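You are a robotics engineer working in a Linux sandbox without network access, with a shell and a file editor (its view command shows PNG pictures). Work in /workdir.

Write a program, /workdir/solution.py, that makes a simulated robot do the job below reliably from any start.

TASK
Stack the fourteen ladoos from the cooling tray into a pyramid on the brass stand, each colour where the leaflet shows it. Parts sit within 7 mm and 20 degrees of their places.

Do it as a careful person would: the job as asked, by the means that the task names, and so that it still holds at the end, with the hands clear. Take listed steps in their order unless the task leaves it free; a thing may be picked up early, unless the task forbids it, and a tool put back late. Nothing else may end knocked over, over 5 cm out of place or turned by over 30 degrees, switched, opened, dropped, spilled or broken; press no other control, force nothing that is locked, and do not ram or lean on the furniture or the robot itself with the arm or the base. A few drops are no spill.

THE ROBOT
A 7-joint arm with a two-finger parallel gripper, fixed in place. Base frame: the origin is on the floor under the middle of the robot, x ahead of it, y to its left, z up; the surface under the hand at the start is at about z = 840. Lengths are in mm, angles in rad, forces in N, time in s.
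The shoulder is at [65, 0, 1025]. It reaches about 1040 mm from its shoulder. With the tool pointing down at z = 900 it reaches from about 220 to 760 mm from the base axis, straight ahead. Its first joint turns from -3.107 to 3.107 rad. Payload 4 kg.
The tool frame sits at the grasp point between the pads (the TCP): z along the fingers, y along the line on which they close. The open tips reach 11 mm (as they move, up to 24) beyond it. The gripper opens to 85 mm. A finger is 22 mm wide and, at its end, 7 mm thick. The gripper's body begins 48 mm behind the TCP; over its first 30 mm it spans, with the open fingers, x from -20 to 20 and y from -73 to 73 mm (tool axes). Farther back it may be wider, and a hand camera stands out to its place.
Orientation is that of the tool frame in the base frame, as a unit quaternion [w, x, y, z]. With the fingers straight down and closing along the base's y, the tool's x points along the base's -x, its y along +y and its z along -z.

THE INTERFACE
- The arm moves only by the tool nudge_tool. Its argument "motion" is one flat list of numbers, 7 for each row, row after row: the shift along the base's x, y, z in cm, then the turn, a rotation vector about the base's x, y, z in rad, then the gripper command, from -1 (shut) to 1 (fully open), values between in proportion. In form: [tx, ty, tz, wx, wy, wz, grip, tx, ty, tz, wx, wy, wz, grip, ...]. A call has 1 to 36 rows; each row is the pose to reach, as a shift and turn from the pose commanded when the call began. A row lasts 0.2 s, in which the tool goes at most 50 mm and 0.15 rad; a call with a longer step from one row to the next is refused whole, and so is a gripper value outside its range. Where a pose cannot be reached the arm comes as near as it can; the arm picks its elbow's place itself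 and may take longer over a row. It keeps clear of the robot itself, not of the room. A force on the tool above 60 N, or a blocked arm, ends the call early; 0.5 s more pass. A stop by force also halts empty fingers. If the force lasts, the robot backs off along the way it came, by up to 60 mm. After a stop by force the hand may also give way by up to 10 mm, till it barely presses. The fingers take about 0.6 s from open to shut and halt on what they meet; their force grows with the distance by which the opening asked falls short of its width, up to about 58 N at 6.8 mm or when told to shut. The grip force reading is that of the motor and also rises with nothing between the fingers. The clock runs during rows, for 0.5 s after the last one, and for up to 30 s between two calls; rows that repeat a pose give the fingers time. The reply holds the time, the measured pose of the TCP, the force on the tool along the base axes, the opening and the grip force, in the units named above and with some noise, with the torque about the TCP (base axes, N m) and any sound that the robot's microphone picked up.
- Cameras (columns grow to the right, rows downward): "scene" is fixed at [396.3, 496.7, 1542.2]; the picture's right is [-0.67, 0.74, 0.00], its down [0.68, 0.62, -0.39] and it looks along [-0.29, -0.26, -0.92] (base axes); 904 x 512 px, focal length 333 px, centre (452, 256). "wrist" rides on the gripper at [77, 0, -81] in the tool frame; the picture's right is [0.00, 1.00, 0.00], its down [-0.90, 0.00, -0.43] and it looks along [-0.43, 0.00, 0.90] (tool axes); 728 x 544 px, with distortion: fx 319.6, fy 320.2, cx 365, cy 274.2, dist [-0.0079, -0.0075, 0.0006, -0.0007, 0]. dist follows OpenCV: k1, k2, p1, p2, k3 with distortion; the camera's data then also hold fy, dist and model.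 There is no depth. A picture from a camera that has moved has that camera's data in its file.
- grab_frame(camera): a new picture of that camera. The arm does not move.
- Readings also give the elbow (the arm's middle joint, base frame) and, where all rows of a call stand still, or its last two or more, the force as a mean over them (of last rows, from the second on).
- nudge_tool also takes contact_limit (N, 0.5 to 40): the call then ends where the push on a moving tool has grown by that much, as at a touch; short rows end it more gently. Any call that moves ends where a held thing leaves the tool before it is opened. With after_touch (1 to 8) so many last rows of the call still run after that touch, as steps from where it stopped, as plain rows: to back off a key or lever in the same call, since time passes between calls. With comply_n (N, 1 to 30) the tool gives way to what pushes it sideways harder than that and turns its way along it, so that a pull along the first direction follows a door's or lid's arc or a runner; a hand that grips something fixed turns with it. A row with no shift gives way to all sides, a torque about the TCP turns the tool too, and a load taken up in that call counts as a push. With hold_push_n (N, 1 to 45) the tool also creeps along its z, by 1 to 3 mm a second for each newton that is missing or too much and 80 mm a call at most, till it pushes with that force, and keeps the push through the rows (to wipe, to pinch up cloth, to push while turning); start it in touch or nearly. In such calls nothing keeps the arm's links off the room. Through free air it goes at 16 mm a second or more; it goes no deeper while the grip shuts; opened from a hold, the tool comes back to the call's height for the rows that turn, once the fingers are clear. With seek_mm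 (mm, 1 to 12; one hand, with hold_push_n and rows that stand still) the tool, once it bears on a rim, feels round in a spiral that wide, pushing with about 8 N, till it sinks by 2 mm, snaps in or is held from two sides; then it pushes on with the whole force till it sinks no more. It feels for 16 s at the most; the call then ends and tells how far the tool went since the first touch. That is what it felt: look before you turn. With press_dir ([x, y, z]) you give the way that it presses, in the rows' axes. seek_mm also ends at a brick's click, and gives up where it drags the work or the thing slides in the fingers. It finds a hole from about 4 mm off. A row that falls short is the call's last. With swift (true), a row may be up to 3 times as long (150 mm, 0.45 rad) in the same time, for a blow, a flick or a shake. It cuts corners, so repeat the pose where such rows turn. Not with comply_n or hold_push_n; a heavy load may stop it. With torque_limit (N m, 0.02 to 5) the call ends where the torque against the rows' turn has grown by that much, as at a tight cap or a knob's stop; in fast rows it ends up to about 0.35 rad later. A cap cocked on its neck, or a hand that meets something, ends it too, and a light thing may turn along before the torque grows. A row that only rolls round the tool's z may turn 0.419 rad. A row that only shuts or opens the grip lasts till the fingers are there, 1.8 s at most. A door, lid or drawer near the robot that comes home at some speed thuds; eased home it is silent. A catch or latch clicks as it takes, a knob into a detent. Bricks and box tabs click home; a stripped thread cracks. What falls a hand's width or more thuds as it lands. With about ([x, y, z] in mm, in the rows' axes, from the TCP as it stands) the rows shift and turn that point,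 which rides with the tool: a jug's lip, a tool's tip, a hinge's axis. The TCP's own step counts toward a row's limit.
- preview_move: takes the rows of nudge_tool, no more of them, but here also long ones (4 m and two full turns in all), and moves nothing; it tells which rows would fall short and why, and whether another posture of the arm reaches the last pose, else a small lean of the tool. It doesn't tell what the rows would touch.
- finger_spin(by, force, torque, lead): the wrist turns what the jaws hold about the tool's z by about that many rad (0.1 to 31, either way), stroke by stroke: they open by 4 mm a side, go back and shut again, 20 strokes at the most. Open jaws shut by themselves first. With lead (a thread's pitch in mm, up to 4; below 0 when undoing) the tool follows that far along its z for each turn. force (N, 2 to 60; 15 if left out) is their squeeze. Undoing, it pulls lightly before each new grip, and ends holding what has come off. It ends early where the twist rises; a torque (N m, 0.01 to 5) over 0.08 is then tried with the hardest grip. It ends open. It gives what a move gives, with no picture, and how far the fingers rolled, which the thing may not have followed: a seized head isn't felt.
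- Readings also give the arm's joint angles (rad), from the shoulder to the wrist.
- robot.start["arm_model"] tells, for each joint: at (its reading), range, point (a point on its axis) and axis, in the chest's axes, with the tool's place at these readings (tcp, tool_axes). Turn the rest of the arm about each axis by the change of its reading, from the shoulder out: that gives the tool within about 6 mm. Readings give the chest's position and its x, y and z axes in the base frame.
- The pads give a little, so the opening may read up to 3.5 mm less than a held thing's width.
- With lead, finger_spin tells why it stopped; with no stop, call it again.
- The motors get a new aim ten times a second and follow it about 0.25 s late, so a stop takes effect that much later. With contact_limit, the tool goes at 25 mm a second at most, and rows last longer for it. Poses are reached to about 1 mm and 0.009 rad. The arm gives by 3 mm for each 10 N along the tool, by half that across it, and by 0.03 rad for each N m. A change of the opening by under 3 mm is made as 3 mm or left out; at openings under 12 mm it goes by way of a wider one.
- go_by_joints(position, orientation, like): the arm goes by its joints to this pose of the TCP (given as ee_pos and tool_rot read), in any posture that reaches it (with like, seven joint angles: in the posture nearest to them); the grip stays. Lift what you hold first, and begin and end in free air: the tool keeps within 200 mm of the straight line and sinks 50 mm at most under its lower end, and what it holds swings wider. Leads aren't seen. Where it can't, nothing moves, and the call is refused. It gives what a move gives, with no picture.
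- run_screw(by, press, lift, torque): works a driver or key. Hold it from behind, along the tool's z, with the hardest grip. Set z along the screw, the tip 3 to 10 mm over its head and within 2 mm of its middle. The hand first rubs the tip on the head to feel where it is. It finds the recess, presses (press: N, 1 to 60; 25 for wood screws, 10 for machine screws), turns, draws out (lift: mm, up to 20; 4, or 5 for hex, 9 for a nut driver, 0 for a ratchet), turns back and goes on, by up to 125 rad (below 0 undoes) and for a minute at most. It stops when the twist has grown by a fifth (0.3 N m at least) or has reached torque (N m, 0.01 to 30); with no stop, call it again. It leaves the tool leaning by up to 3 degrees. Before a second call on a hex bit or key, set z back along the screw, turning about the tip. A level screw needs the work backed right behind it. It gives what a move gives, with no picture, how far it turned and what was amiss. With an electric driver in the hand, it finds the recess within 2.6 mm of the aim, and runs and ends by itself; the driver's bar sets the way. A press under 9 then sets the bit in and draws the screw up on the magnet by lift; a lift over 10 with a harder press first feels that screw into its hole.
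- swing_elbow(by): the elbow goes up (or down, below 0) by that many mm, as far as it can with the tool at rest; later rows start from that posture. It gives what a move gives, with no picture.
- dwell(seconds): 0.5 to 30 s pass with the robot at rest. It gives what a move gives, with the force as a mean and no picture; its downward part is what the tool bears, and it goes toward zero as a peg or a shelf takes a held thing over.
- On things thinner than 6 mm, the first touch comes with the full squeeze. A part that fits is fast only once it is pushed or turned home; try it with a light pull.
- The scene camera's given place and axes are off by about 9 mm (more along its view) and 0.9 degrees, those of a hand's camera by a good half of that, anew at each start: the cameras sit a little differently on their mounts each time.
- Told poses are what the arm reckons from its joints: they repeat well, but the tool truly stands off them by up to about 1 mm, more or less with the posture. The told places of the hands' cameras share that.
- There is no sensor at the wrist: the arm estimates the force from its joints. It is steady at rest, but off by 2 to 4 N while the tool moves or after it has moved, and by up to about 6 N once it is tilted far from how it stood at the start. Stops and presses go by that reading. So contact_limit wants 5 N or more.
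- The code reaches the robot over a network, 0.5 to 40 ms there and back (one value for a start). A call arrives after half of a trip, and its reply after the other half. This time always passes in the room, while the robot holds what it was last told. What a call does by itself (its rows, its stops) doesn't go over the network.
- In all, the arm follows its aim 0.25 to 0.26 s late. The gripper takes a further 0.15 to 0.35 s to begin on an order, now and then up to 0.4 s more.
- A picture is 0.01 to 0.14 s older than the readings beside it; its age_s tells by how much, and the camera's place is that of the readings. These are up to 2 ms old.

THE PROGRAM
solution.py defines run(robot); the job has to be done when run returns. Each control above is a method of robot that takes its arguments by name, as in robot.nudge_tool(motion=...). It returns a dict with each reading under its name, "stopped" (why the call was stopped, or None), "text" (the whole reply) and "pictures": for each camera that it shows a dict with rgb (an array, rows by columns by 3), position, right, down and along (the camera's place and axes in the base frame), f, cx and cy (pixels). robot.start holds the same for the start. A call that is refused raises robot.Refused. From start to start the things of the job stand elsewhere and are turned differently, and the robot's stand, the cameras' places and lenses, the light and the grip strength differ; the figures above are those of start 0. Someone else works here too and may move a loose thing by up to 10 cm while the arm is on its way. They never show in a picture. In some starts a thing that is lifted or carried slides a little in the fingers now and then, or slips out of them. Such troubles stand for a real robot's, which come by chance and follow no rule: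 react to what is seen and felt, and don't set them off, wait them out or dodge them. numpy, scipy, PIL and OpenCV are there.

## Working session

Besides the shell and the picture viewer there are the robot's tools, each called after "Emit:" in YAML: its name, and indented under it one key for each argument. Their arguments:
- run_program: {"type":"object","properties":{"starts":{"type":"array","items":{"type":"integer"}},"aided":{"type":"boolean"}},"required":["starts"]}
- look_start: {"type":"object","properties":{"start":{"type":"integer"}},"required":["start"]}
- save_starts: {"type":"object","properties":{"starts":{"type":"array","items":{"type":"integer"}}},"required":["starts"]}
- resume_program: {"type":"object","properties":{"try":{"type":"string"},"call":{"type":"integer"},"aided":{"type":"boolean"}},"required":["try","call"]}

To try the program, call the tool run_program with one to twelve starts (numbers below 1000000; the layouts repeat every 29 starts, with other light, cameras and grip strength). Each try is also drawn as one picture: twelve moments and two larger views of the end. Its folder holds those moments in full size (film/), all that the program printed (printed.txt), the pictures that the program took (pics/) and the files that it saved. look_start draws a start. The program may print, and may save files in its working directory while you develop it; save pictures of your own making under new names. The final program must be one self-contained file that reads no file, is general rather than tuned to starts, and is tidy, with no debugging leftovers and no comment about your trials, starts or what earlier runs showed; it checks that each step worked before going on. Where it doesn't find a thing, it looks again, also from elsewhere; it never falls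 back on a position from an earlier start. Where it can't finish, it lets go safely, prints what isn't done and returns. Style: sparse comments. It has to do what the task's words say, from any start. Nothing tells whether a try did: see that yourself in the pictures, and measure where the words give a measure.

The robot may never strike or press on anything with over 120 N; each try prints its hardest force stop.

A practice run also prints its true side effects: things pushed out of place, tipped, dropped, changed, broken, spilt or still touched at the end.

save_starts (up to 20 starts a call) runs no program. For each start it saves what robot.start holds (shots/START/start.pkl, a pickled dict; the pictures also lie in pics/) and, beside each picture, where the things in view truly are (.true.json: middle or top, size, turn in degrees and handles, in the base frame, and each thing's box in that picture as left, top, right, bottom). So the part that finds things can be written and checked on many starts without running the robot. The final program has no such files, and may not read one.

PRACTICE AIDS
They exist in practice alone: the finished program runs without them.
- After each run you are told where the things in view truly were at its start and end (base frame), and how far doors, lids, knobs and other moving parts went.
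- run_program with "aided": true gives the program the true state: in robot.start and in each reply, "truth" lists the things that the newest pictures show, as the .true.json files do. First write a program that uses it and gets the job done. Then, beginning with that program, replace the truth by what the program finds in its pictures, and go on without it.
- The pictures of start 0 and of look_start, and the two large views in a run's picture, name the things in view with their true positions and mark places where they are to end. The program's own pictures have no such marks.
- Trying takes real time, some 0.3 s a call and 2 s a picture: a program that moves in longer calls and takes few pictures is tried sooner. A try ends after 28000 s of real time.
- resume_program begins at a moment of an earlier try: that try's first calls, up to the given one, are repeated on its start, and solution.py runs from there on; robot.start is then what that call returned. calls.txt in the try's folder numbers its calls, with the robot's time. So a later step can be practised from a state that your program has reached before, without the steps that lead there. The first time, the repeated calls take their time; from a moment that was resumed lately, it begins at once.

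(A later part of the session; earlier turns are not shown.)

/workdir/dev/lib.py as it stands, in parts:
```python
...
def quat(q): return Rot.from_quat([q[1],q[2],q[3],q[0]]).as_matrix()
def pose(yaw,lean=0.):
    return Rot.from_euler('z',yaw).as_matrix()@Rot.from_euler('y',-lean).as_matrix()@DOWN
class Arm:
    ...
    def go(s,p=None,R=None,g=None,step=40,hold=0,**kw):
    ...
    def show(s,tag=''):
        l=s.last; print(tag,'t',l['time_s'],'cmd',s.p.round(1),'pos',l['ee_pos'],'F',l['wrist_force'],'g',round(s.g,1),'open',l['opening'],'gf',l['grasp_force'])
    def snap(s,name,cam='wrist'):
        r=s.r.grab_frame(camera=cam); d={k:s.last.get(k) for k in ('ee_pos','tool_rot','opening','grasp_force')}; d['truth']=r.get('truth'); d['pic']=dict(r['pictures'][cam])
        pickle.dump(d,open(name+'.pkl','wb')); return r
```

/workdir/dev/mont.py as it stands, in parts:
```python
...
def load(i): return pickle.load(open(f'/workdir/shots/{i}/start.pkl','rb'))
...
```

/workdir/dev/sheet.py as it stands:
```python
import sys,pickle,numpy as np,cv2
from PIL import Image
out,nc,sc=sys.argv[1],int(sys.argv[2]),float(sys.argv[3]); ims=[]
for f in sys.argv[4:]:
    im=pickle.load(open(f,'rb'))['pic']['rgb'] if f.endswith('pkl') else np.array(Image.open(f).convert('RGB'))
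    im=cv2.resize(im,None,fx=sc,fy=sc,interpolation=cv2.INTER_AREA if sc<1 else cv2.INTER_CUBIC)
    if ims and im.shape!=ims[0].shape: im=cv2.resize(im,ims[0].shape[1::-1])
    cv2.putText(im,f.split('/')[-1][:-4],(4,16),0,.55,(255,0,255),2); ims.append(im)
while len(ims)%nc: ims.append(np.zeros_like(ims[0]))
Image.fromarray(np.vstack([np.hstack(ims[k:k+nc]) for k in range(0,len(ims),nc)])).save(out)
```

```bash
cd /workdir; R=runs/005_start7; cut -c1-150 $R/printed.txt | head -44 | grep -v '^time_s.*ee_pos'; python3 dev/sheet.py dev/v.png 3 0.8 $R/hover.pkl $R/at.pkl $R/grip.pkl $R/lift.pkl $R/over.pkl $R/low2.pkl
```

```text
 t 1.3 cmd [420. -20. 960.] pos [419.3, -19.8, 960.1] F [2.7, -0.4, -1.8] g 40 open 40.0 gf 0.0
 t 2.5 cmd [420. -20. 875.] pos [420.3, -19.9, 874.4] F [2.5, 0.6, -3.1] g 40 open 40.0 gf 0.1
 t 3.8 cmd [420. -20. 875.] pos [420.5, -20.0, 875.5] F [1.6, 1.3, -3.0] g 40 open 40.0 gf 0.1
STOP stopped in row 9: the force on the tool changed by as much as was asked; the commanded pose now lies on the row's line, as far along as the tool 
touch t 6.0 cmd [420.  -20.4 862.4] pos [420.0, -20.4, 862.4] F [2.4, -0.3, -1.7] g 40 open 40.0 gf 0.1
time_s: 6.0
ee_pos: [420.0, -20.4, 862.4]
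tool_rot: [0.001, -0.001, 1.0, 0.0]
wrist_force: [2.4, -0.3, -1.7]
torque: [0.07, 0.41, 0.15]
opening: 40.0
grasp_force: 0.1
joint angles: [-0.51, 0.466, -0.602, 2.046, 0.387, 0.738, 2.808]
elbow: [219.0, -96.2, 1402.0]
joints allow a turn about the tool's z of: [6.283, -1.047]
chest position: [-0.1, 0.1, 1025.0]
chest axes: [[1.0, 0.0, 0.0], [0.0, 1.0, 0.0], [0.0, 0.0, 1.0]]
stopped in row 9: the force on the tool changed by as much as was asked; the commanded pose now lies on the row's line, as far along as the tool got
up t 7.1 cmd [420.  -20.4 862.4] pos [420.0, -20.4, 862.4] F [2.3, -0.3, -2.4] g 40 open 40.0 gf 0.1
up t 8.3 cmd [420.  -20.4 862.4] pos [420.0, -20.6, 863.5] F [2.5, 0.2, -2.1] g 40 open 40.0 gf 0.0
up t 9.4 cmd [420.  -20.4 862.4] pos [420.0, -20.6, 863.4] F [2.6, 0.2, -2.1] g 40 open 40.0 gf 0.0
up t 10.5 cmd [420.  -20.4 862.4] pos [419.9, -20.5, 864.7] F [2.1, 0.1, -1.7] g 40 open 40.0 gf 0.0
up t 11.6 cmd [420.  -20.4 862.4] pos [419.8, -20.5, 864.6] F [2.1, 0.1, -1.7] g 40 open 40.0 gf 0.0
up t 12.7 cmd [420.  -20.4 862.4] pos [420.0, -20.5, 865.6] F [2.1, 0.6, -1.1] g 40 open 40.0 gf 0.0
 t 13.8 cmd [420. -20. 960.] pos [419.3, -19.5, 960.3] F [1.2, 1.3, -0.9] g 56 open 55.9 gf 0.2
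 t 15.1 cmd [499.  81. 944.] pos [499.7, 81.4, 943.1] F [-0.9, 0.1, -1.3] g 56 open 55.9 gf 0.1
 t 16.2 cmd [499.  81. 894.] pos [498.8, 80.4, 894.0] F [0.4, 0.8, -1.4] g 56 open 55.9 gf 0.1
 t 17.2 cmd [499.  81. 880.] pos [498.5, 81.2, 880.5] F [1.8, 0.0, -1.0] g 56 open 55.9 gf 0.1
grip t 21.0 cmd [499.  81. 880.] pos [498.5, 81.0, 880.5] F [1.2, -1.2, -0.7] g 42 open 42.1 gf 0.1
grip t 24.8 cmd [499.  81. 880.] pos [498.5, 81.0, 880.5] F [1.3, -1.2, -0.7] g 41 open 40.7 gf 0.1
grip t 28.6 cmd [499.  81. 880.] pos [498.5, 81.0, 880.5] F [1.3, -1.2, -0.7] g 40.5 open 40.7 gf 0.0
grip t 32.5 cmd [499.  81. 880.] pos [498.5, 81.0, 880.5] F [1.2, -1.3, -0.7] g 40 open 40.0 gf 0.1
grip t 36.1 cmd [499.  81. 880.] pos [498.5, 81.0, 880.5] F [1.2, -1.2, -0.6] g 39.5 open 40.0 gf 0.2
grip t 39.7 cmd [499.  81. 880.] pos [498.5, 81.0, 880.6] F [1.3, -1.2, -0.5] g 39 open 40.0 gf 1.4
grip t 43.1 cmd [499.  81. 880.] pos [498.5, 81.0, 880.6] F [1.2, -1.2, -0.5] g 38.5 open 40.0 gf 3.3
lift t 44.5 cmd [499.  81. 940.] pos [499.6, 81.1, 939.8] F [2.0, 1.6, -2.9] g 38.5 open 40.0 gf 4.0
('almond besan ladoo', [499.0, 81.0, 923.0], [40.0, 40.0, 40.0])
```

View /workdir/dev/v.png

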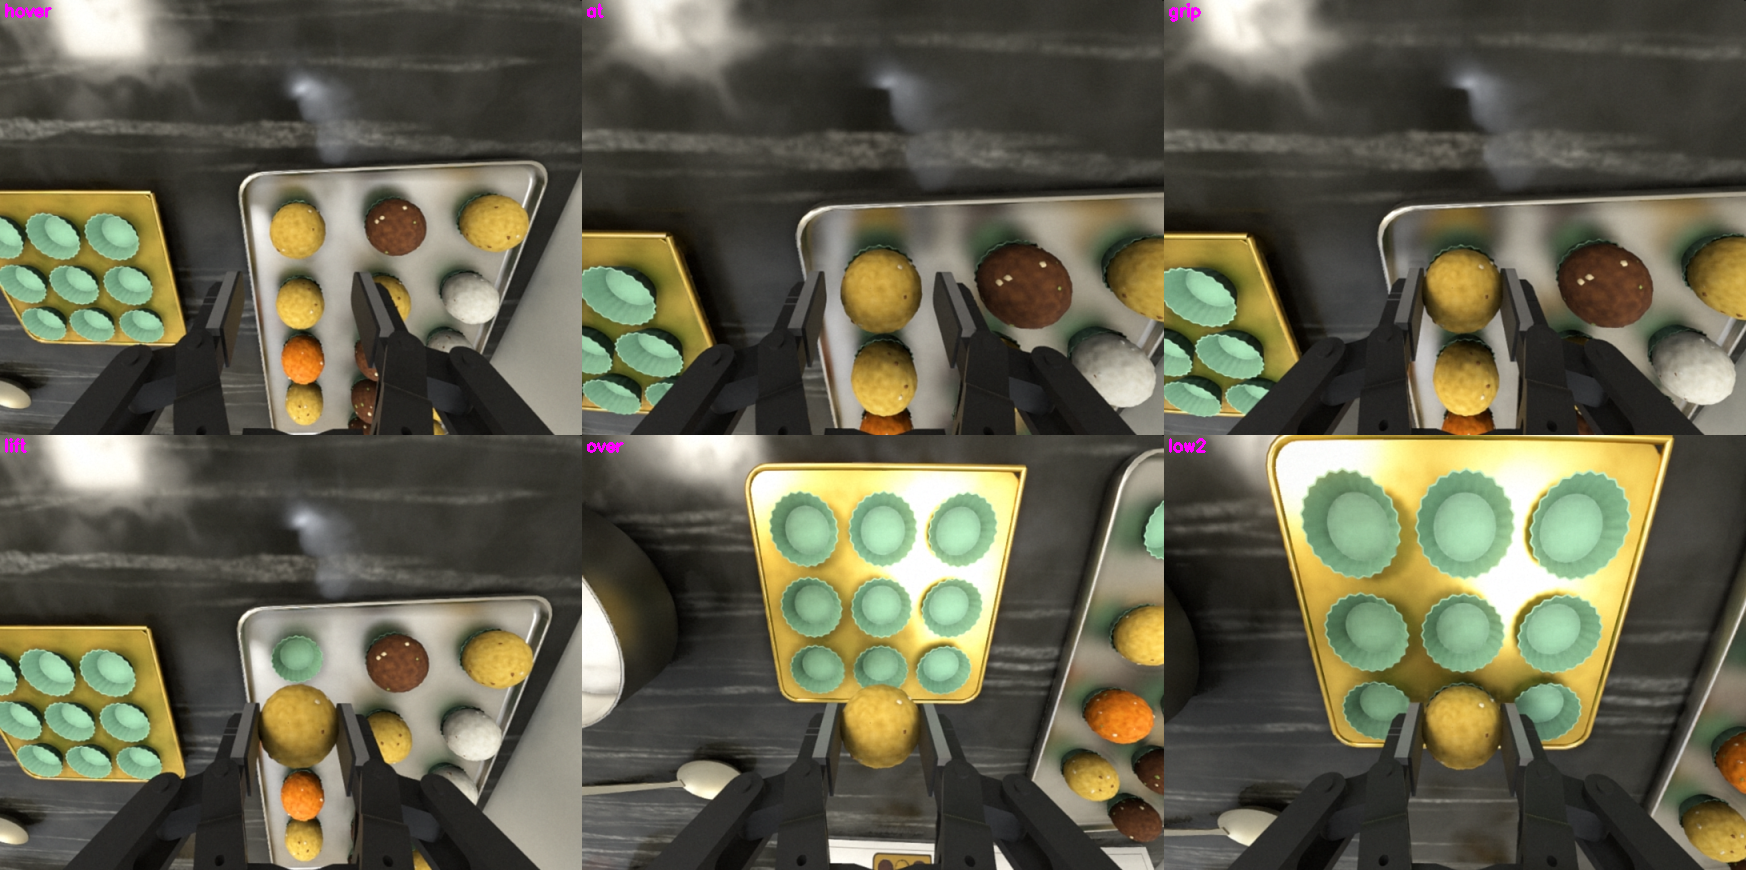

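```bash
cd /workdir; cat > dev/geo.py <<'E'
import sys,json,pickle,numpy as np,cv2
from PIL import Image
from scipy.optimize import least_squares
from scipy.spatial.transform import Rotation as Rot
def proj(p,X,e=np.zeros(6)):
    A=np.array([p['right'],p['down'],p['along']]); A=Rot.from_rotvec(e[3:]).as_matrix()@A
    c=(X-p['position']-e[:3])@A.T; z=np.maximum(c[...,2],1); x=c[...,0]/z; y=c[...,1]/z
    if 'dist' in p:
        k1,k2,p1,p2,k3=p['dist']; r=np.minimum(x*x+y*y,3); f=1+k1*r+k2*r*r
        x,y=x*f+2*p1*x*y+p2*(r+2*x*x),y*f+p1*(r+2*y*y)+2*p2*x*y
    return np.stack([p['f']*x+p['cx'],p.get('fy',p['f'])*y+p['cy']],-1)
if __name__=='__main__':
  ims=[]
  for i in range(29):
    s=pickle.load(open(f'shots/{i}/start.pkl','rb')); p=s['pictures']['scene']
    th=json.load(open(f'shots/{i}/pics/000_scene.true.json'))['things']; L=[t for t in th if 'ladoo' in t['name']]
    X=np.array([t['centre'] for t in L]); uv=np.array([[(t['box'][0]+t['box'][2])/2,(t['box'][1]+t['box'][3])/2] for t in L])
    e=least_squares(lambda e:np.r_[(proj(p,X,e)-uv).ravel(),e[:3]/9,e[3:]/.015],np.zeros(6)).x
    yaw=np.pi/4 if X[:,1].mean()>400 else 0; U=np.array([np.cos(yaw),np.sin(yaw),0]); V=np.array([-U[1],U[0],0])
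    u,v=np.meshgrid(np.arange(1100,250,-3.),np.arange(480,-240,-3.),indexing='ij')
    m=proj(p,u[...,None]*U+v[...,None]*V+[0,0,840],e).astype(np.float32)
    im=cv2.remap(p['rgb'],m[...,0],m[...,1],1)
    vm=(X@V).max()
    g=im.mean(2)[(u[:,0]>340)&(u[:,0]<430)]; g=np.median(g,0); d=g[:-1]-g[1:]; d[v[0,:-1]<vm+30]=0; d[v[0,:-1]>vm+200]=0
    w=v[0,np.argmax(d)]-1.5
    print(i,round(yaw,2),'u',(X@U).min().round(),(X@U).max().round(),'v',(X@V).min().round(),vm.round(),'wall',w,'gap',(w-vm).round(),'rmax',np.hypot(X[:,0]-60,X[:,1]).max().round(),s['joint angles'])
    cv2.putText(im,str(i),(3,18),0,.6,(255,0,0),2); ims.append(im)
  while len(ims)%8: ims.append(ims[0]*0)
  Image.fromarray(np.vstack([np.hstack(ims[k:k+8]) for k in range(0,len(ims),8)])).save('dev/v.png')
E
python3 dev/geo.py
```

```text
0 0.79 u 486.0 766.0 v 100.0 275.0 wall 346.5 gap 71.0 rmax 781.0 [1.642, 0.152, -0.031, 1.407, 0.003, 1.581, 1.47]
1 0.79 u 466.0 738.0 v 83.0 223.0 wall 295.5 gap 72.0 rmax 745.0 [-0.061, 0.279, -0.639, 1.152, 0.169, 1.759, 2.613]
2 0 u 478.0 752.0 v 46.0 190.0 wall 304.5 gap 114.0 rmax 716.0 [0.333, 0.223, 0.658, 1.421, -0.136, 1.543, -2.826]
3 0.79 u 502.0 776.0 v 109.0 255.0 wall 346.5 gap 91.0 rmax 790.0 [0.867, 0.056, -0.033, 1.436, 0.002, 1.653, 2.241]
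4 0.79 u 465.0 740.0 v 119.0 272.0 wall 349.5 gap 78.0 rmax 763.0 [0.939, 0.063, 0.019, 1.344, -0.002, 1.735, 2.222]
5 0 u 492.0 768.0 v 64.0 212.0 wall 298.5 gap 86.0 rmax 736.0 [0.161, 0.382, -0.508, 1.14, 0.183, 1.663, 2.52]
6 0.79 u 486.0 765.0 v 55.0 231.0 wall 298.5 gap 68.0 rmax 763.0 [1.175, 0.084, -0.002, 1.541, 0.0, 1.517, 1.963]
7 0 u 491.0 767.0 v 81.0 235.0 wall 298.5 gap 64.0 rmax 741.0 [-0.262, 0.45, -0.681, 1.6, 0.298, 1.197, 2.662]
8 0 u 477.0 760.0 v 53.0 210.0 wall 301.5 gap 92.0 rmax 725.0 [-0.37, 0.232, 0.353, 1.271, -0.08, 1.653, -2.435]
9 0.79 u 458.0 735.0 v 46.0 202.0 wall 295.5 gap 93.0 rmax 730.0 [1.08, 0.227, -0.016, 1.464, 0.003, 1.452, 2.047]
10 0.79 u 493.0 767.0 v 104.0 247.0 wall 346.5 gap 99.0 rmax 779.0 [1.679, 0.14, 0.173, 1.246, -0.024, 1.758, 1.63]
11 0.79 u 477.0 752.0 v 91.0 238.0 wall 349.5 gap 112.0 rmax 761.0 [0.698, 0.236, 0.0, 1.264, 0.0, 1.641, 2.443]
12 0 u 468.0 747.0 v 54.0 231.0 wall 298.5 gap 68.0 rmax 715.0 [-0.284, 0.45, -0.679, 1.6, 0.297, 1.197, 2.686]
13 0.79 u 451.0 723.0 v 55.0 196.0 wall 298.5 gap 103.0 rmax 721.0 [1.258, 0.098, 0.005, 1.354, 0.0, 1.691, 1.887]
14 0.79 u 500.0 781.0 v 77.0 231.0 wall 295.5 gap 65.0 rmax 781.0 [-1.965, -0.463, -1.264, 1.569, -0.445, 1.707, -2.47]
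15 0 u 489.0 762.0 v 43.0 185.0 wall 298.5 gap 114.0 rmax 725.0 [-1.805, -0.469, -1.253, 1.571, -0.45, 1.712, -2.623]
16 0.79 u 501.0 784.0 v 123.0 280.0 wall 346.5 gap 66.0 rmax 800.0 [1.58, 0.14, -0.01, 1.44, 0.002, 1.562, 1.553]
17 0 u 497.0 773.0 v 53.0 209.0 wall 298.5 gap 90.0 rmax 738.0 [1.899, -0.412, 1.257, 1.438, 0.405, 1.817, 2.58]
18 0.79 u 481.0 759.0 v 44.0 218.0 wall 301.5 gap 84.0 rmax 755.0 [1.536, 0.14, 0.026, 1.243, -0.003, 1.758, 1.634]
19 0.79 u 504.0 786.0 v 69.0 227.0 wall 298.5 gap 72.0 rmax 784.0 [1.524, 0.133, -0.017, 1.471, 0.003, 1.538, 1.602]
20 0.79 u 470.0 744.0 v 65.0 207.0 wall 298.5 gap 91.0 rmax 743.0 [-1.979, -0.459, -1.267, 1.569, -0.44, 1.703, -2.461]
21 0.79 u 488.0 765.0 v 121.0 286.0 wall 346.5 gap 60.0 rmax 788.0 [1.147, 0.086, 0.005, 1.337, 0.0, 1.717, 2.0]
22 0 u 516.0 788.0 v 194.0 336.0 wall 397.5 gap 62.0 rmax 802.0 [-0.527, 0.374, -1.063, 1.443, 0.328, 1.513, 2.615]
23 0.79 u 502.0 782.0 v 107.0 259.0 wall 346.5 gap 88.0 rmax 792.0 [-1.908, -0.459, -1.265, 1.569, -0.442, 1.705, -2.527]
24 0 u 458.0 736.0 v 66.0 234.0 wall 298.5 gap 64.0 rmax 709.0 [-0.309, 0.138, 0.257, 1.372, -0.035, 1.635, -2.581]
25 0.79 u 482.0 759.0 v 113.0 260.0 wall 349.5 gap 90.0 rmax 774.0 [0.864, 0.054, -0.042, 1.463, 0.002, 1.625, 2.236]
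26 0.79 u 488.0 760.0 v 86.0 229.0 wall 298.5 gap 69.0 rmax 767.0 [-0.63, 0.545, -0.972, 1.59, 0.466, 1.257, 2.717]
27 0.79 u 508.0 783.0 v 120.0 265.0 wall 346.5 gap 81.0 rmax 799.0 [1.41, 0.108, 0.042, 1.356, -0.002, 1.67, 1.773]
28 0 u 494.0 768.0 v 45.0 195.0 wall 223.5 gap 28.0 rmax 732.0 [-0.433, 0.162, 0.262, 1.363, -0.042, 1.621, -2.452]
```

View /workdir/dev/v.png

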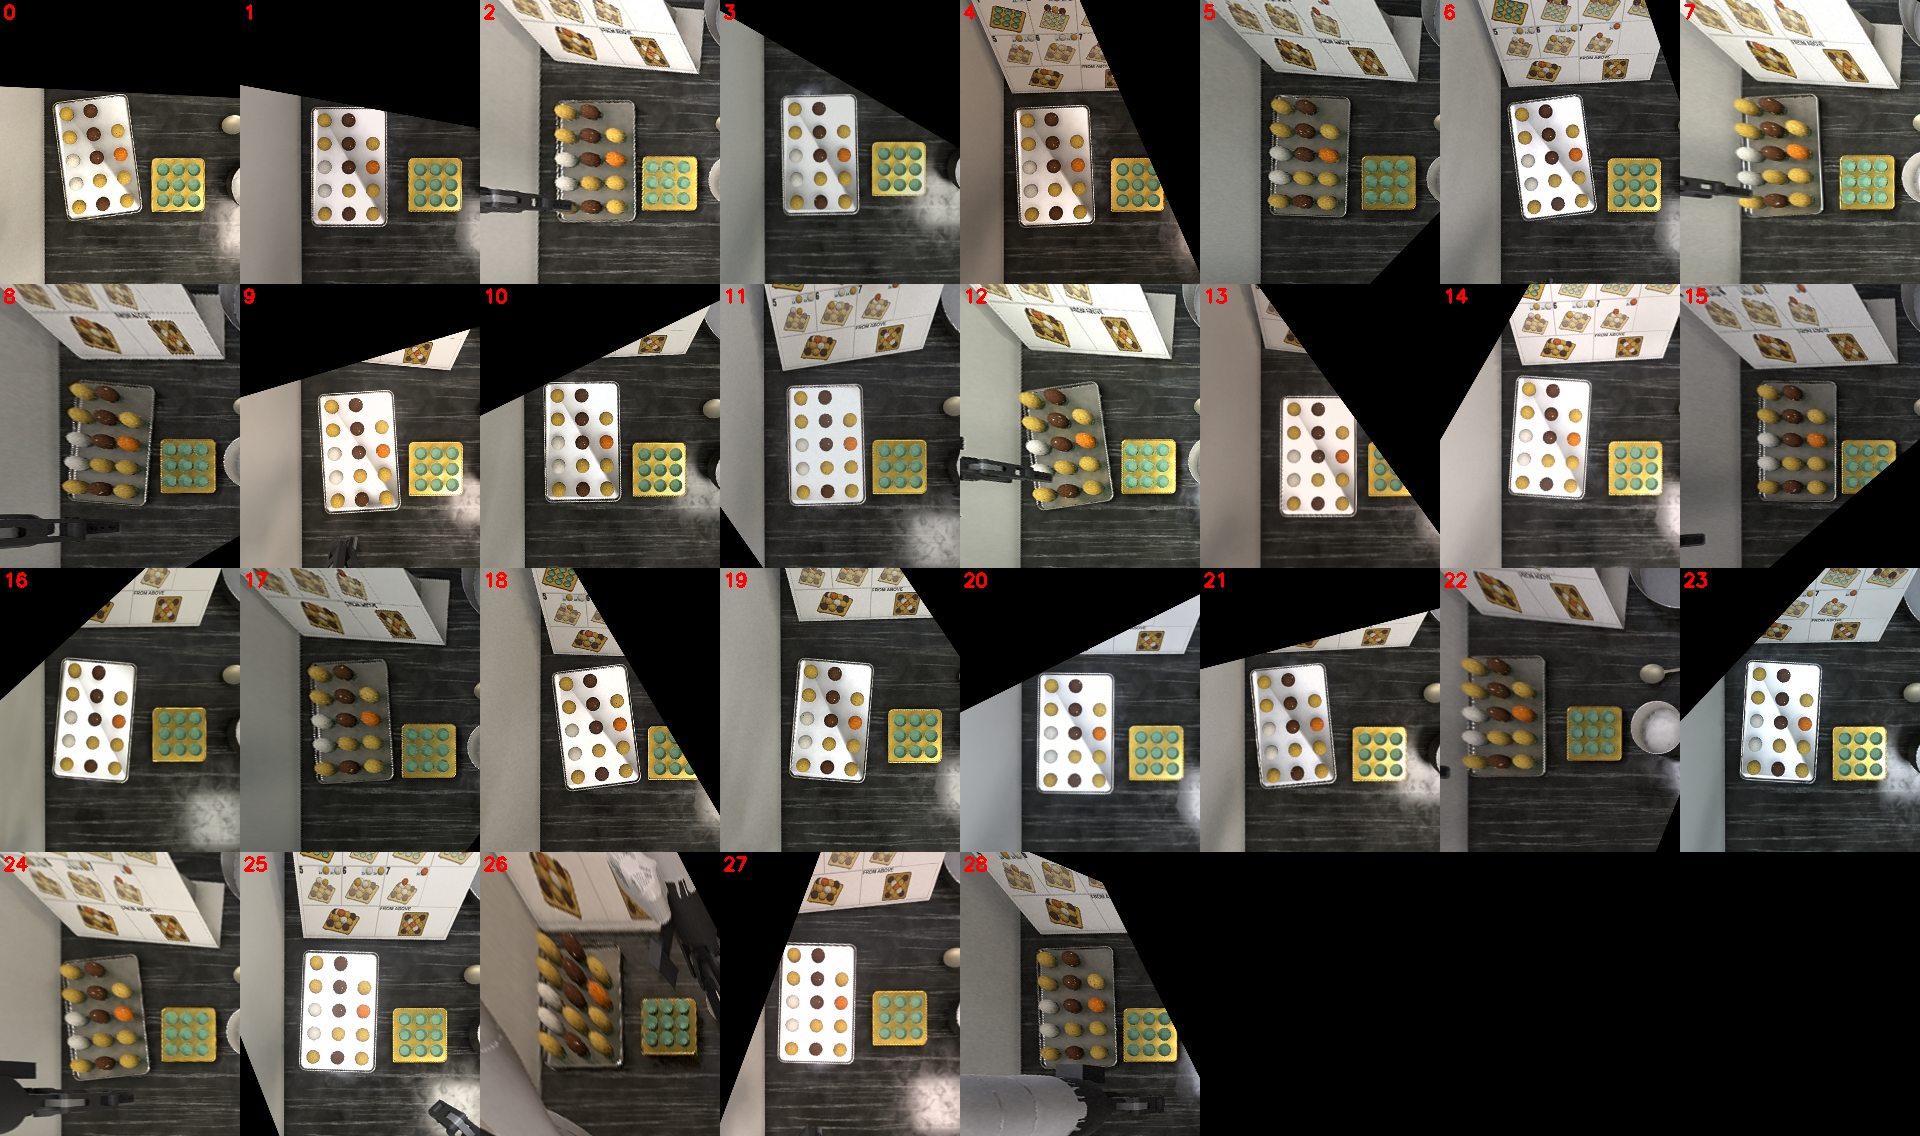

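```bash
cd /workdir; cat > dev/fk.py <<'E'
import pickle,numpy as np
from scipy.spatial.transform import Rotation as Rot
from scipy.optimize import least_squares
import sys; sys.path.insert(0,'dev')
from lib import pose
def fk(m,q):
    R=np.eye(3); t=np.array([0,0,1025.]); pts=[]
    for p,a,q0,qq in zip(m['point'],m['axis'],m['at'],q):
        p=np.array(p); pts.append(R@p+t); r=Rot.from_rotvec(np.array(a)*(qq-q0)).as_matrix(); t=t+R@(p-r@p); R=R@r
    return np.array(pts+[R@np.array(m['tcp'])+t]),R@np.array(m['tool_axes']).T
for i in range(29):
    s=pickle.load(open(f'shots/{i}/start.pkl','rb')); m=s['arm_model']
    cy=0 if i in (2,5,7,8,12,15,17,22,24,28) else np.pi/4
    U=np.array([np.cos(cy),np.sin(cy),0]);V=np.array([-U[1],U[0],0])
    P=500*U-60*V+[0,0,1080]; Rg=pose(cy+np.pi); az=np.arctan2(P[1],P[0]-60)
    like=np.array([az,.3,0,1.4,0,1.4,0])
    def res(q):
        p,R=fk(m,q); return np.r_[p[-1]-P,300*Rot.from_matrix(R@Rg.T).as_rotvec(),50*q[2]]
    q1=least_squares(res,like).x; q0=np.array(m['at'])
    T=np.array([fk(m,q0+(q1-q0)*t)[0] for t in np.linspace(0,1,21)])
    line=T[0,-1]+np.linspace(0,1,21)[:,None]*(P-T[0,-1])
    print(i,q1.round(2),'dev',np.linalg.norm(T[:,-1]-line,axis=1).max().round(),'minz',T[:,-1,2].min().round(),'v tcp',(T[0,-1]@V).round(),(T[:,-1]@V).max().round(),'v elbow',(T[:,3]@V).max().round())
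E
python3 dev/fk.py
cat > dev/e3.py <<'E'
def run(robot):
    a=Arm(robot)
    c=robot.start['pictures']['scene']; print(c['position'],c['along'])
    P=[430,-260,1150]
    a.go([440,-100,1100],pose(-.6),g=54)
    a.go(P,pose(-1.57),g=54); a.show(); a.snap('s1','scene')
    a.go(P,pose(-3.14),g=54); a.show(); a.snap('s2','scene')
    a.go(P,pose(-4.71),g=54); a.show(); a.snap('s3','scene')
    print(a.last['joint angles'])
    print(robot.preview_move(motion=[37,50,-27,0,0,0,1])['text'])
    r=robot.preview_move(motion=[10,0,0,0,0,0,1]); print(r)
E
cat dev/lib.py dev/e3.py > solution.py
```

```text
0 [ 0.74  0.35 -0.    1.32  0.    1.47  0.04] dev 48.0 minz 1080.0 v tcp 250.0 250.0 v elbow 4.0
1 [ 0.74  0.35 -0.    1.32 -0.    1.47  0.04] dev 11.0 minz 1080.0 v tcp -204.0 -60.0 v elbow -54.0
2 [-0.14  0.32 -0.    1.36 -0.    1.46  0.14] dev 3.0 minz 1080.0 v tcp -66.0 -60.0 v elbow 25.0
3 [0.74 0.35 0.   1.32 0.   1.47 0.04] dev 7.0 minz 1080.0 v tcp -3.0 -3.0 v elbow -45.0
4 [ 0.74  0.35 -0.    1.32 -0.    1.47  0.04] dev 9.0 minz 1080.0 v tcp 5.0 5.0 v elbow -42.0
5 [-0.14  0.32 -0.    1.36  0.    1.46  0.14] dev 22.0 minz 1080.0 v tcp 206.0 206.0 v elbow 18.0
6 [ 0.74  0.35 -0.    1.32  0.    1.47  0.04] dev 16.0 minz 1080.0 v tcp 92.0 92.0 v elbow -30.0
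7 [-0.14  0.32 -0.    1.36  0.    1.46  0.14] dev 13.0 minz 984.0 v tcp 88.0 88.0 v elbow -24.0
8 [-0.14  0.32 -0.    1.36  0.    1.46  0.14] dev 15.0 minz 1080.0 v tcp -240.0 -60.0 v elbow -24.0
9 [ 0.74  0.35 -0.    1.32 -0.    1.47  0.04] dev 8.0 minz 1080.0 v tcp 82.0 82.0 v elbow -20.0
10 [ 0.74  0.35 -0.    1.32 -0.    1.47  0.04] dev 40.0 minz 1080.0 v tcp 211.0 211.0 v elbow 4.0
11 [ 0.74  0.35  0.    1.32 -0.    1.47  0.04] dev 2.0 minz 1080.0 v tcp -77.0 -60.0 v elbow -54.0
12 [-0.14  0.32 -0.    1.36 -0.    1.46  0.14] dev 12.0 minz 983.0 v tcp 78.0 78.0 v elbow -23.0
13 [ 0.74  0.35 -0.    1.32  0.    1.47  0.04] dev 21.0 minz 1080.0 v tcp 118.0 118.0 v elbow -25.0
14 [0.74 0.35 0.   1.32 0.   1.47 0.04] dev 116.0 minz 1080.0 v tcp -269.0 -60.0 v elbow 68.0
15 [-0.14  0.32  0.    1.36 -0.    1.46  0.14] dev 103.0 minz 1080.0 v tcp 44.0 44.0 v elbow 193.0
16 [ 0.74  0.35 -0.    1.32 -0.    1.47  0.04] dev 41.0 minz 1080.0 v tcp 227.0 227.0 v elbow -2.0
17 [-0.14  0.32 -0.    1.36  0.    1.46  0.14] dev 95.0 minz 1080.0 v tcp 16.0 24.0 v elbow 16.0
18 [ 0.74  0.35 -0.    1.32 -0.    1.47  0.04] dev 38.0 minz 1080.0 v tcp 204.0 204.0 v elbow -4.0
19 [ 0.74  0.35 -0.    1.32 -0.    1.47  0.04] dev 37.0 minz 1080.0 v tcp 211.0 211.0 v elbow -6.0
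20 [ 0.74  0.35 -0.    1.32 -0.    1.47  0.04] dev 115.0 minz 1080.0 v tcp -273.0 -60.0 v elbow 66.0
21 [ 0.74  0.35 -0.    1.32  0.    1.47  0.04] dev 16.0 minz 1080.0 v tcp 80.0 80.0 v elbow -31.0
22 [-0.14  0.32  0.    1.36 -0.    1.46  0.14] dev 16.0 minz 1072.0 v tcp 80.0 80.0 v elbow -23.0
23 [0.74 0.35 0.   1.32 0.   1.47 0.04] dev 115.0 minz 1080.0 v tcp -257.0 -60.0 v elbow 72.0
24 [-0.14  0.32 -0.    1.36 -0.    1.46  0.14] dev 11.0 minz 1080.0 v tcp -184.0 -60.0 v elbow -23.0
25 [ 0.74  0.35 -0.    1.32  0.    1.47  0.04] dev 7.0 minz 1080.0 v tcp -1.0 -1.0 v elbow -45.0
26 [0.74 0.35 0.   1.32 0.   1.47 0.04] dev 36.0 minz 984.0 v tcp -355.0 -60.0 v elbow -54.0
27 [ 0.74  0.35 -0.    1.32  0.    1.47  0.04] dev 27.0 minz 1080.0 v tcp 158.0 158.0 v elbow -16.0
28 [-0.14  0.32  0.    1.36  0.    1.46  0.14] dev 16.0 minz 1080.0 v tcp -229.0 -60.0 v elbow -24.0
```

Emit:
run_program:
  starts: [7]

```text
start 7: the program ran to its end; ended at 10 s after 9 calls; force stops 0; side effects: none; picture: runs/006_start7/film.png
truly, at the start (base frame, mm): date and nut ladoo middle [699.0, 162.0, 864.0], turned 54.0 degrees; almond besan ladoo middle [695.0, 232.0, 864.0], turned -56.0 degrees; date and nut ladoo middle [767.0, 165.0, 864.0], turned 15.0 degrees; almond besan ladoo middle [499.0, 81.0, 864.0], turned -162.0 degrees; almond besan ladoo middle [763.0, 235.0, 864.0], turned 20.0 degrees; almond besan ladoo middle [491.0, 221.0, 864.0], turned 124.0 degrees; date and nut ladoo middle [495.0, 151.0, 864.0], turned -76.0 degrees; almond besan ladoo middle [563.0, 155.0, 864.0], turned 126.0 degrees; date and nut ladoo middle [631.0, 158.0, 864.0], turned -12.0 degrees; coconut rava ladoo middle [627.0, 228.0, 864.0], turned 0.0 degrees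; almond besan ladoo middle [702.0, 92.0, 864.0], turned -148.0 degrees; almond besan ladoo middle [567.0, 85.0, 864.0], turned 28.0 degrees; coconut rava ladoo middle [559.0, 225.0, 864.0], turned -131.0 degrees; saffron boondi ladoo middle [635.0, 88.0, 864.0], turned 55.0 degrees; long steel cooling tray middle [631.0, 158.0, 846.0], turned -87.0 degrees; square brass sweet stand middle [550.0, -100.0, 852.0], turned -90.0 degrees
truly, at the end (base frame, mm): date and nut ladoo middle [699.0, 162.0, 864.0], turned 54.0 degrees; almond besan ladoo middle [695.0, 232.0, 864.0], turned -56.0 degrees; date and nut ladoo middle [767.0, 165.0, 864.0], turned 15.0 degrees; almond besan ladoo middle [499.0, 81.0, 864.0], turned -162.0 degrees; almond besan ladoo middle [763.0, 235.0, 864.0], turned 20.0 degrees; almond besan ladoo middle [491.0, 221.0, 864.0], turned 124.0 degrees; date and nut ladoo middle [495.0, 151.0, 864.0], turned -76.0 degrees; almond besan ladoo middle [563.0, 155.0, 864.0], turned 126.0 degrees; date and nut ladoo middle [631.0, 158.0, 864.0], turned -12.0 degrees; coconut rava ladoo middle [627.0, 228.0, 864.0], turned 0.0 degrees; almond besan ladoo middle [702.0, 92.0, 864.0], turned -148.0 degrees; almond besan ladoo middle [567.0, 85.0, 864.0], turned 28.0 degrees; coconut rava ladoo middle [559.0, 225.0, 864.0], turned -131.0 degrees; saffron boondi ladoo middle [635.0, 88.0, 864.0], turned 55.0 degrees; steel sugar bowl middle [550.0, -310.0, 871.0], turned -90.0 degrees; square brass sweet stand middle [550.0, -100.0, 852.0], turned -90.0 degrees
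[ 399.6 -639.9 1386.2] [-0.0367  0.7889 -0.6134]
 t 4.0 cmd [ 430. -260. 1150.] pos [430.1, -259.8, 1149.7] F [2.9, 0.1, -1.7] g 54 open 54.5 gf 0.1
 t 7.1 cmd [ 430. -260. 1150.] pos [430.2, -259.7, 1149.9] F [1.7, -0.2, -1.3] g 54 open 54.5 gf 0.1
 t 10.2 cmd [ 430. -260. 1150.] pos [429.8, -260.0, 1149.7] F [1.1, -0.2, -3.4] g 54 open 54.5 gf 0.0
[-0.419, 0.34, 0.323, 1.121, -0.112, 1.696, -0.857]
would fall short: row 1 (row 1: joint 4 at its end (1 is at the shoulder); short by 95.0 mm and 0.0 rad; no clear posture reaches the last pose from here; it does with the tool turned by [0.0, -0.524, 0.0] rad about the base axes)
{'stopped': None, 'text': 'every row is in reach', 'every row is in reach': '', 'pictures': {}}
```

```bash
cd /workdir; python3 - <<'E'
import sys; sys.path.insert(0,'dev')
from geo import *
from lib import quat
ims=[]
for n in ('s1','s2','s3'):
    d=pickle.load(open(f'runs/006_start7/{n}.pkl','rb')); p=d['pic']; R=quat(d['tool_rot']); P=np.array(d['ee_pos'])
    c=proj(p,P+R@[0,0,-90]).round().astype(int); k=4; h=110; w=80
    im=cv2.getRectSubPix(p['rgb'],(2*w+1,2*h+1),(float(c[0]),float(c[1])))
    im=(255*(im/255)**.6).astype(np.uint8)
    im=cv2.resize(im,None,fx=k,fy=k,interpolation=cv2.INTER_CUBIC)
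    for X in ([0,0,0],[77,0,-81],[0,66,-60],[0,-66,-60],[0,0,-142],[100,0,-81],[-77,0,-81],[100,0,-200],[45,0,-200],[-45,0,-200]):
        q=((proj(p,P+R@np.array(X,float))-c+[w,h]+.5)*k).astype(int); cv2.circle(im,tuple(q.tolist()),4,(255,0,0),-1); cv2.putText(im,str(X),tuple((q+4).tolist()),0,.4,(255,255,0),1)
    ims.append(im)
Image.fromarray(np.hstack(ims)).save('dev/v.png')
E
```

```text
(no output)
```

View /workdir/dev/v.png

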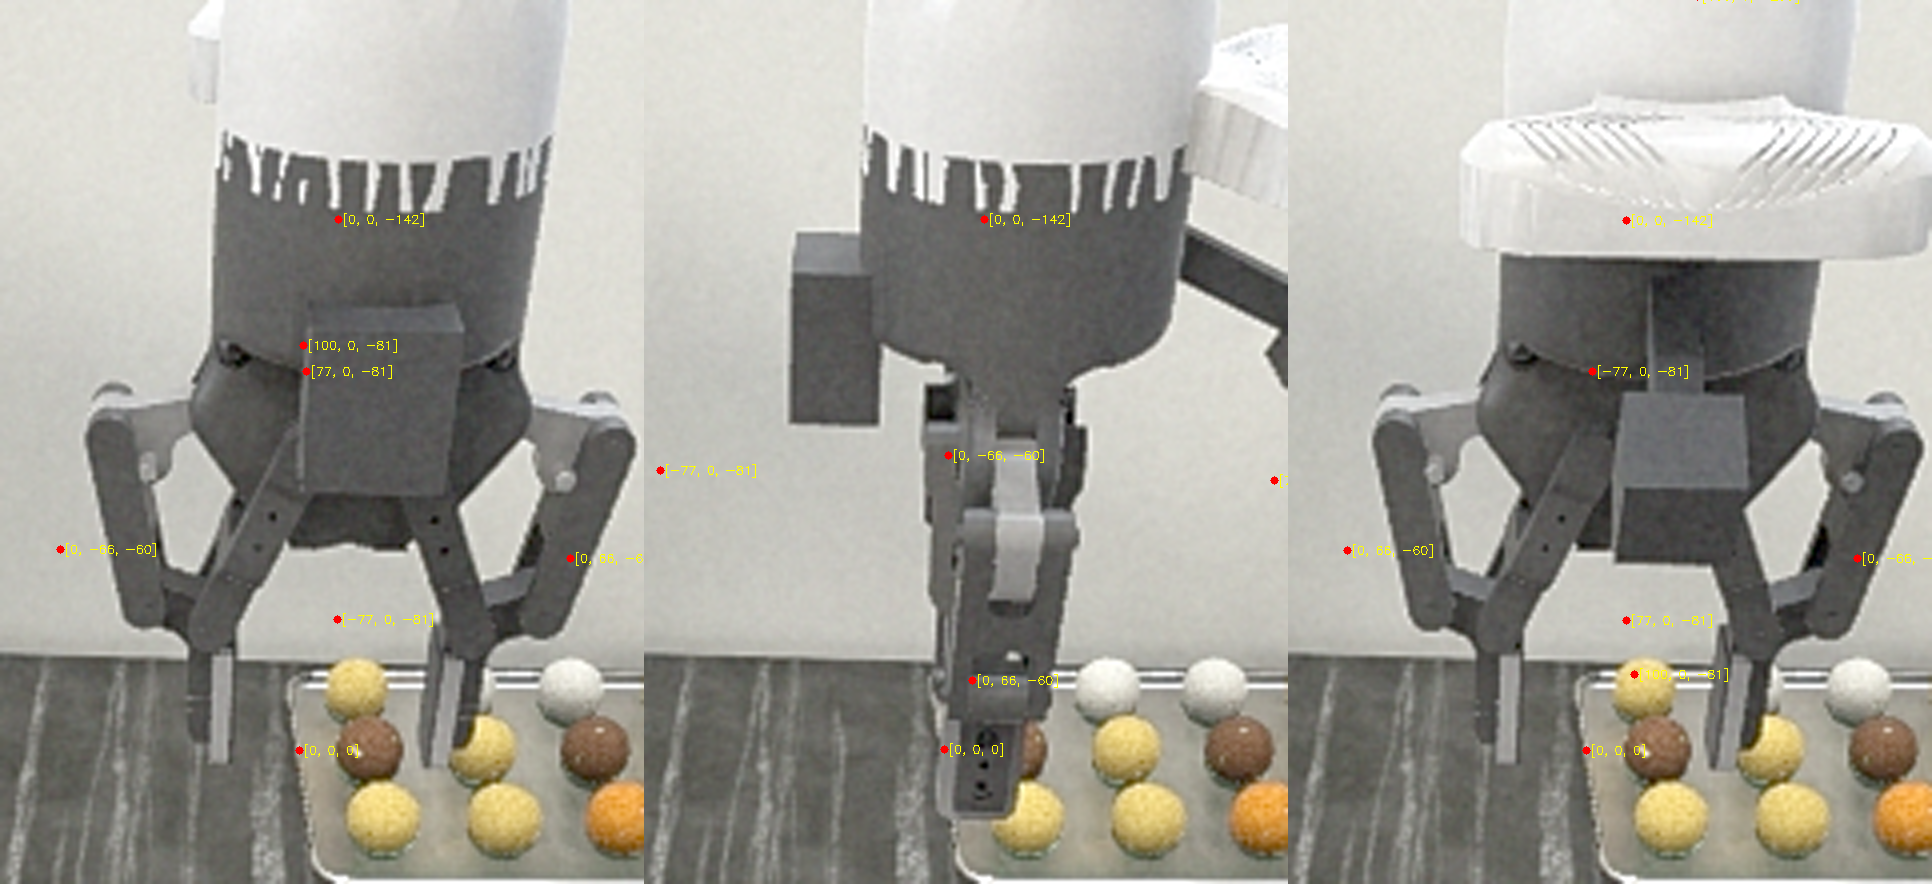

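```bash
cd /workdir; df -h . | tail -1; cat > dev/e4.py <<'E'
def run(robot):
    a=Arm(robot)
    a.go([500,0,1000],pose(-.8),g=54); a.go([500,0,1000],pose(-2.),g=54); a.go([500,50,960],pose(-3.14))
    for B,g in (([499,81,864.],38),([495,151,864.],37),([635,88,864.],36),([563,155,864.],37.5),([631,158,864],33)):
        B=np.array(B)
        a.go(B+[0,0,70],pose(3.14),g=54); a.go(B+[0,0,16],pose(3.14),step=15); a.go(g=45,hold=2); a.go(g=g,hold=5); a.show('grip')
        a.go(B+[0,0,40],pose(3.14),step=10); a.show('lift'); a.go(B+[0,0,17],pose(3.14),step=10)
        a.go(g=54,hold=3); a.go(B+[0,0,70],pose(3.14))
    r=a.snap('end'); print([(t['name'][:5],t['centre'],t['size'],[k for k in t if k not in ('name','centre','size','yaw','tilt','foot_top_z')]) for t in r['truth'] if t['centre'][1]<170 and t['centre'][0]<650])
E
cat dev/lib.py dev/e4.py > solution.py
```

```text
/dev/vda        252G  1.6G   80G   2% /
```

Emit:
run_program:
  starts: [7]
  aided: true

```text
start 7: the program ran to its end; ended at 61 s after 44 calls; force stops 0; side effects: none; picture: runs/007_start7/film.png
truly, at the start (base frame, mm): date and nut ladoo middle [699.0, 162.0, 864.0], turned 54.0 degrees; almond besan ladoo middle [695.0, 232.0, 864.0], turned -56.0 degrees; date and nut ladoo middle [767.0, 165.0, 864.0], turned 15.0 degrees; almond besan ladoo middle [499.0, 81.0, 864.0], turned -162.0 degrees; almond besan ladoo middle [763.0, 235.0, 864.0], turned 20.0 degrees; almond besan ladoo middle [491.0, 221.0, 864.0], turned 124.0 degrees; date and nut ladoo middle [495.0, 151.0, 864.0], turned -76.0 degrees; almond besan ladoo middle [563.0, 155.0, 864.0], turned 126.0 degrees; date and nut ladoo middle [631.0, 158.0, 864.0], turned -12.0 degrees; coconut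 rava ladoo middle [627.0, 228.0, 864.0], turned 0.0 degrees; almond besan ladoo middle [702.0, 92.0, 864.0], turned -148.0 degrees; almond besan ladoo middle [567.0, 85.0, 864.0], turned 28.0 degrees; coconut rava ladoo middle [559.0, 225.0, 864.0], turned -131.0 degrees; saffron boondi ladoo middle [635.0, 88.0, 864.0], turned 55.0 degrees; long steel cooling tray middle [631.0, 158.0, 846.0], turned -87.0 degrees; square brass sweet stand middle [550.0, -100.0, 852.0], turned -90.0 degrees
truly, at the end (base frame, mm): date and nut ladoo middle [699.0, 162.0, 864.0], turned 54.0 degrees; almond besan ladoo middle [695.0, 232.0, 864.0], turned -56.0 degrees; date and nut ladoo middle [767.0, 165.0, 864.0], turned 15.0 degrees; almond besan ladoo middle [499.0, 81.0, 864.0], turned -162.0 degrees; almond besan ladoo middle [763.0, 235.0, 864.0], turned 20.0 degrees; almond besan ladoo middle [491.0, 221.0, 864.0], turned 124.0 degrees; date and nut ladoo middle [495.0, 151.0, 864.0], turned -65.0 degrees; almond besan ladoo middle [562.0, 154.0, 864.0], turned 125.0 degrees; date and nut ladoo middle [631.0, 158.0, 864.0], turned -11.0 degrees; coconut rava ladoo middle [627.0, 228.0, 864.0], turned 0.0 degrees; almond besan ladoo middle [702.0, 92.0, 864.0], turned -148.0 degrees; almond besan ladoo middle [567.0, 85.0, 864.0], turned 28.0 degrees; coconut rava ladoo middle [559.0, 225.0, 864.0], turned -132.0 degrees; saffron boondi ladoo middle [635.0, 88.0, 864.0], turned 50.0 degrees; long steel cooling tray middle [631.0, 158.0, 846.0], turned -87.0 degrees; square brass sweet stand middle [550.0, -100.0, 852.0], turned -90.0 degrees
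STOP stopped in row 6: the held thing left the tool; the commanded pose is now the measured one
grip t 12.3 cmd [498.9  80.8 880.2] pos [498.9, 80.8, 880.2] F [1.3, -0.1, -2.3] g 38 open 46.7 gf 2.4
lift t 13.4 cmd [499.  81. 904.] pos [498.6, 80.7, 904.5] F [0.2, 0.4, -4.4] g 38 open 40.0 gf 3.6
grip t 23.4 cmd [495. 151. 880.] pos [494.6, 150.1, 880.8] F [2.4, -0.2, -1.4] g 37 open 38.4 gf 3.2
lift t 24.5 cmd [495. 151. 904.] pos [495.9, 151.8, 904.3] F [1.4, 0.0, -1.8] g 37 open 38.4 gf 3.1
grip t 34.9 cmd [635.  88. 880.] pos [634.9, 88.0, 879.5] F [0.6, -0.1, -2.5] g 36 open 39.6 gf 12.8
lift t 36.1 cmd [635.  88. 904.] pos [634.9, 88.4, 904.4] F [2.0, -0.7, -3.0] g 36 open 39.6 gf 12.7
grip t 45.8 cmd [563. 155. 880.] pos [563.0, 155.4, 880.1] F [-0.3, 0.6, -0.8] g 37.5 open 40.0 gf 6.0
lift t 46.9 cmd [563. 155. 904.] pos [563.5, 155.3, 904.3] F [1.4, 1.2, -3.1] g 37.5 open 40.0 gf 6.6
grip t 56.1 cmd [631. 158. 880.] pos [630.9, 158.6, 879.8] F [2.0, -1.0, -1.9] g 33 open 36.3 gf 11.2
lift t 57.2 cmd [631. 158. 904.] pos [630.9, 158.2, 903.6] F [1.4, 0.0, -2.9] g 33 open 36.3 gf 11.5
[('almon', [499.0, 81.0, 864.0], [40.0, 40.0, 40.0], []), ('date ', [495.0, 151.0, 864.0], [40.0, 40.0, 40.0], []), ('almon', [562.0, 154.0, 864.0], [40.0, 40.0, 40.0], []), ('date ', [631.0, 158.0, 864.0], [40.0, 40.0, 40.0], []), ('almon', [567.0, 85.0, 864.0], [40.0, 40.0, 40.0], []), ('saffr', [635.0, 88.0, 864.0], [40.0, 40.0, 40.0], []), ('long ', [631.0, 158.0, 846.0], [225.0, 355.0, 13.0], []), ('squar', [550.0, -100.0, 852.0], [156.0, 156.0, 25.0], [])]
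```

```bash
cd /workdir; head -12 runs/007_start7/calls.txt; cat > dev/e4.py <<'E'
def run(robot):
    a=Arm(robot)
    a.go([500,0,1000],pose(-.8),g=54); a.go([500,0,1000],pose(-2.),g=54); a.go([500,50,960],pose(-3.14))
    for B,gs in (([499,81,864.],[45,38,45,38,54,38,54,38.5]),([495,151,864.],[40,44,39,44,38,44,37,44,36,44,35,44,33,44,39,44,38]),([631,158,864],[39,44,38,44,37,44,36,44,35]),([559,225,864],[]),([635,88,864.],[39,38,37,36,35,34,33,0])):
        if not gs: continue
        B=np.array(B); print(B)
        a.go(B+[0,0,70],pose(3.14),g=54); a.go(B+[0,0,16],pose(3.14),step=15)
        for g in gs:
            a.go(g=g,hold=0); o=[(a.last['time_s'],a.last['opening'],a.last['grasp_force'])]
            if g<43:
              for k in range(2): r=robot.dwell(seconds=.5); o.append((r['time_s'],r['opening'],r['grasp_force']))
            print(g,o)
        a.go(g=54,hold=3); a.go(B+[0,0,70],pose(3.14))
    r=a.snap('end')
E
cat dev/lib.py dev/e4.py > solution.py
```

```text
1 1.9 s nudge_tool
2 4.5 s nudge_tool
3 6.8 s nudge_tool
4 7.7 s nudge_tool
5 9.0 s nudge_tool
6 10.3 s nudge_tool
7 12.3 s nudge_tool
8 13.4 s nudge_tool
9 14.6 s nudge_tool
10 16.3 s nudge_tool
11 17.3 s nudge_tool
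12 18.2 s nudge_tool
```

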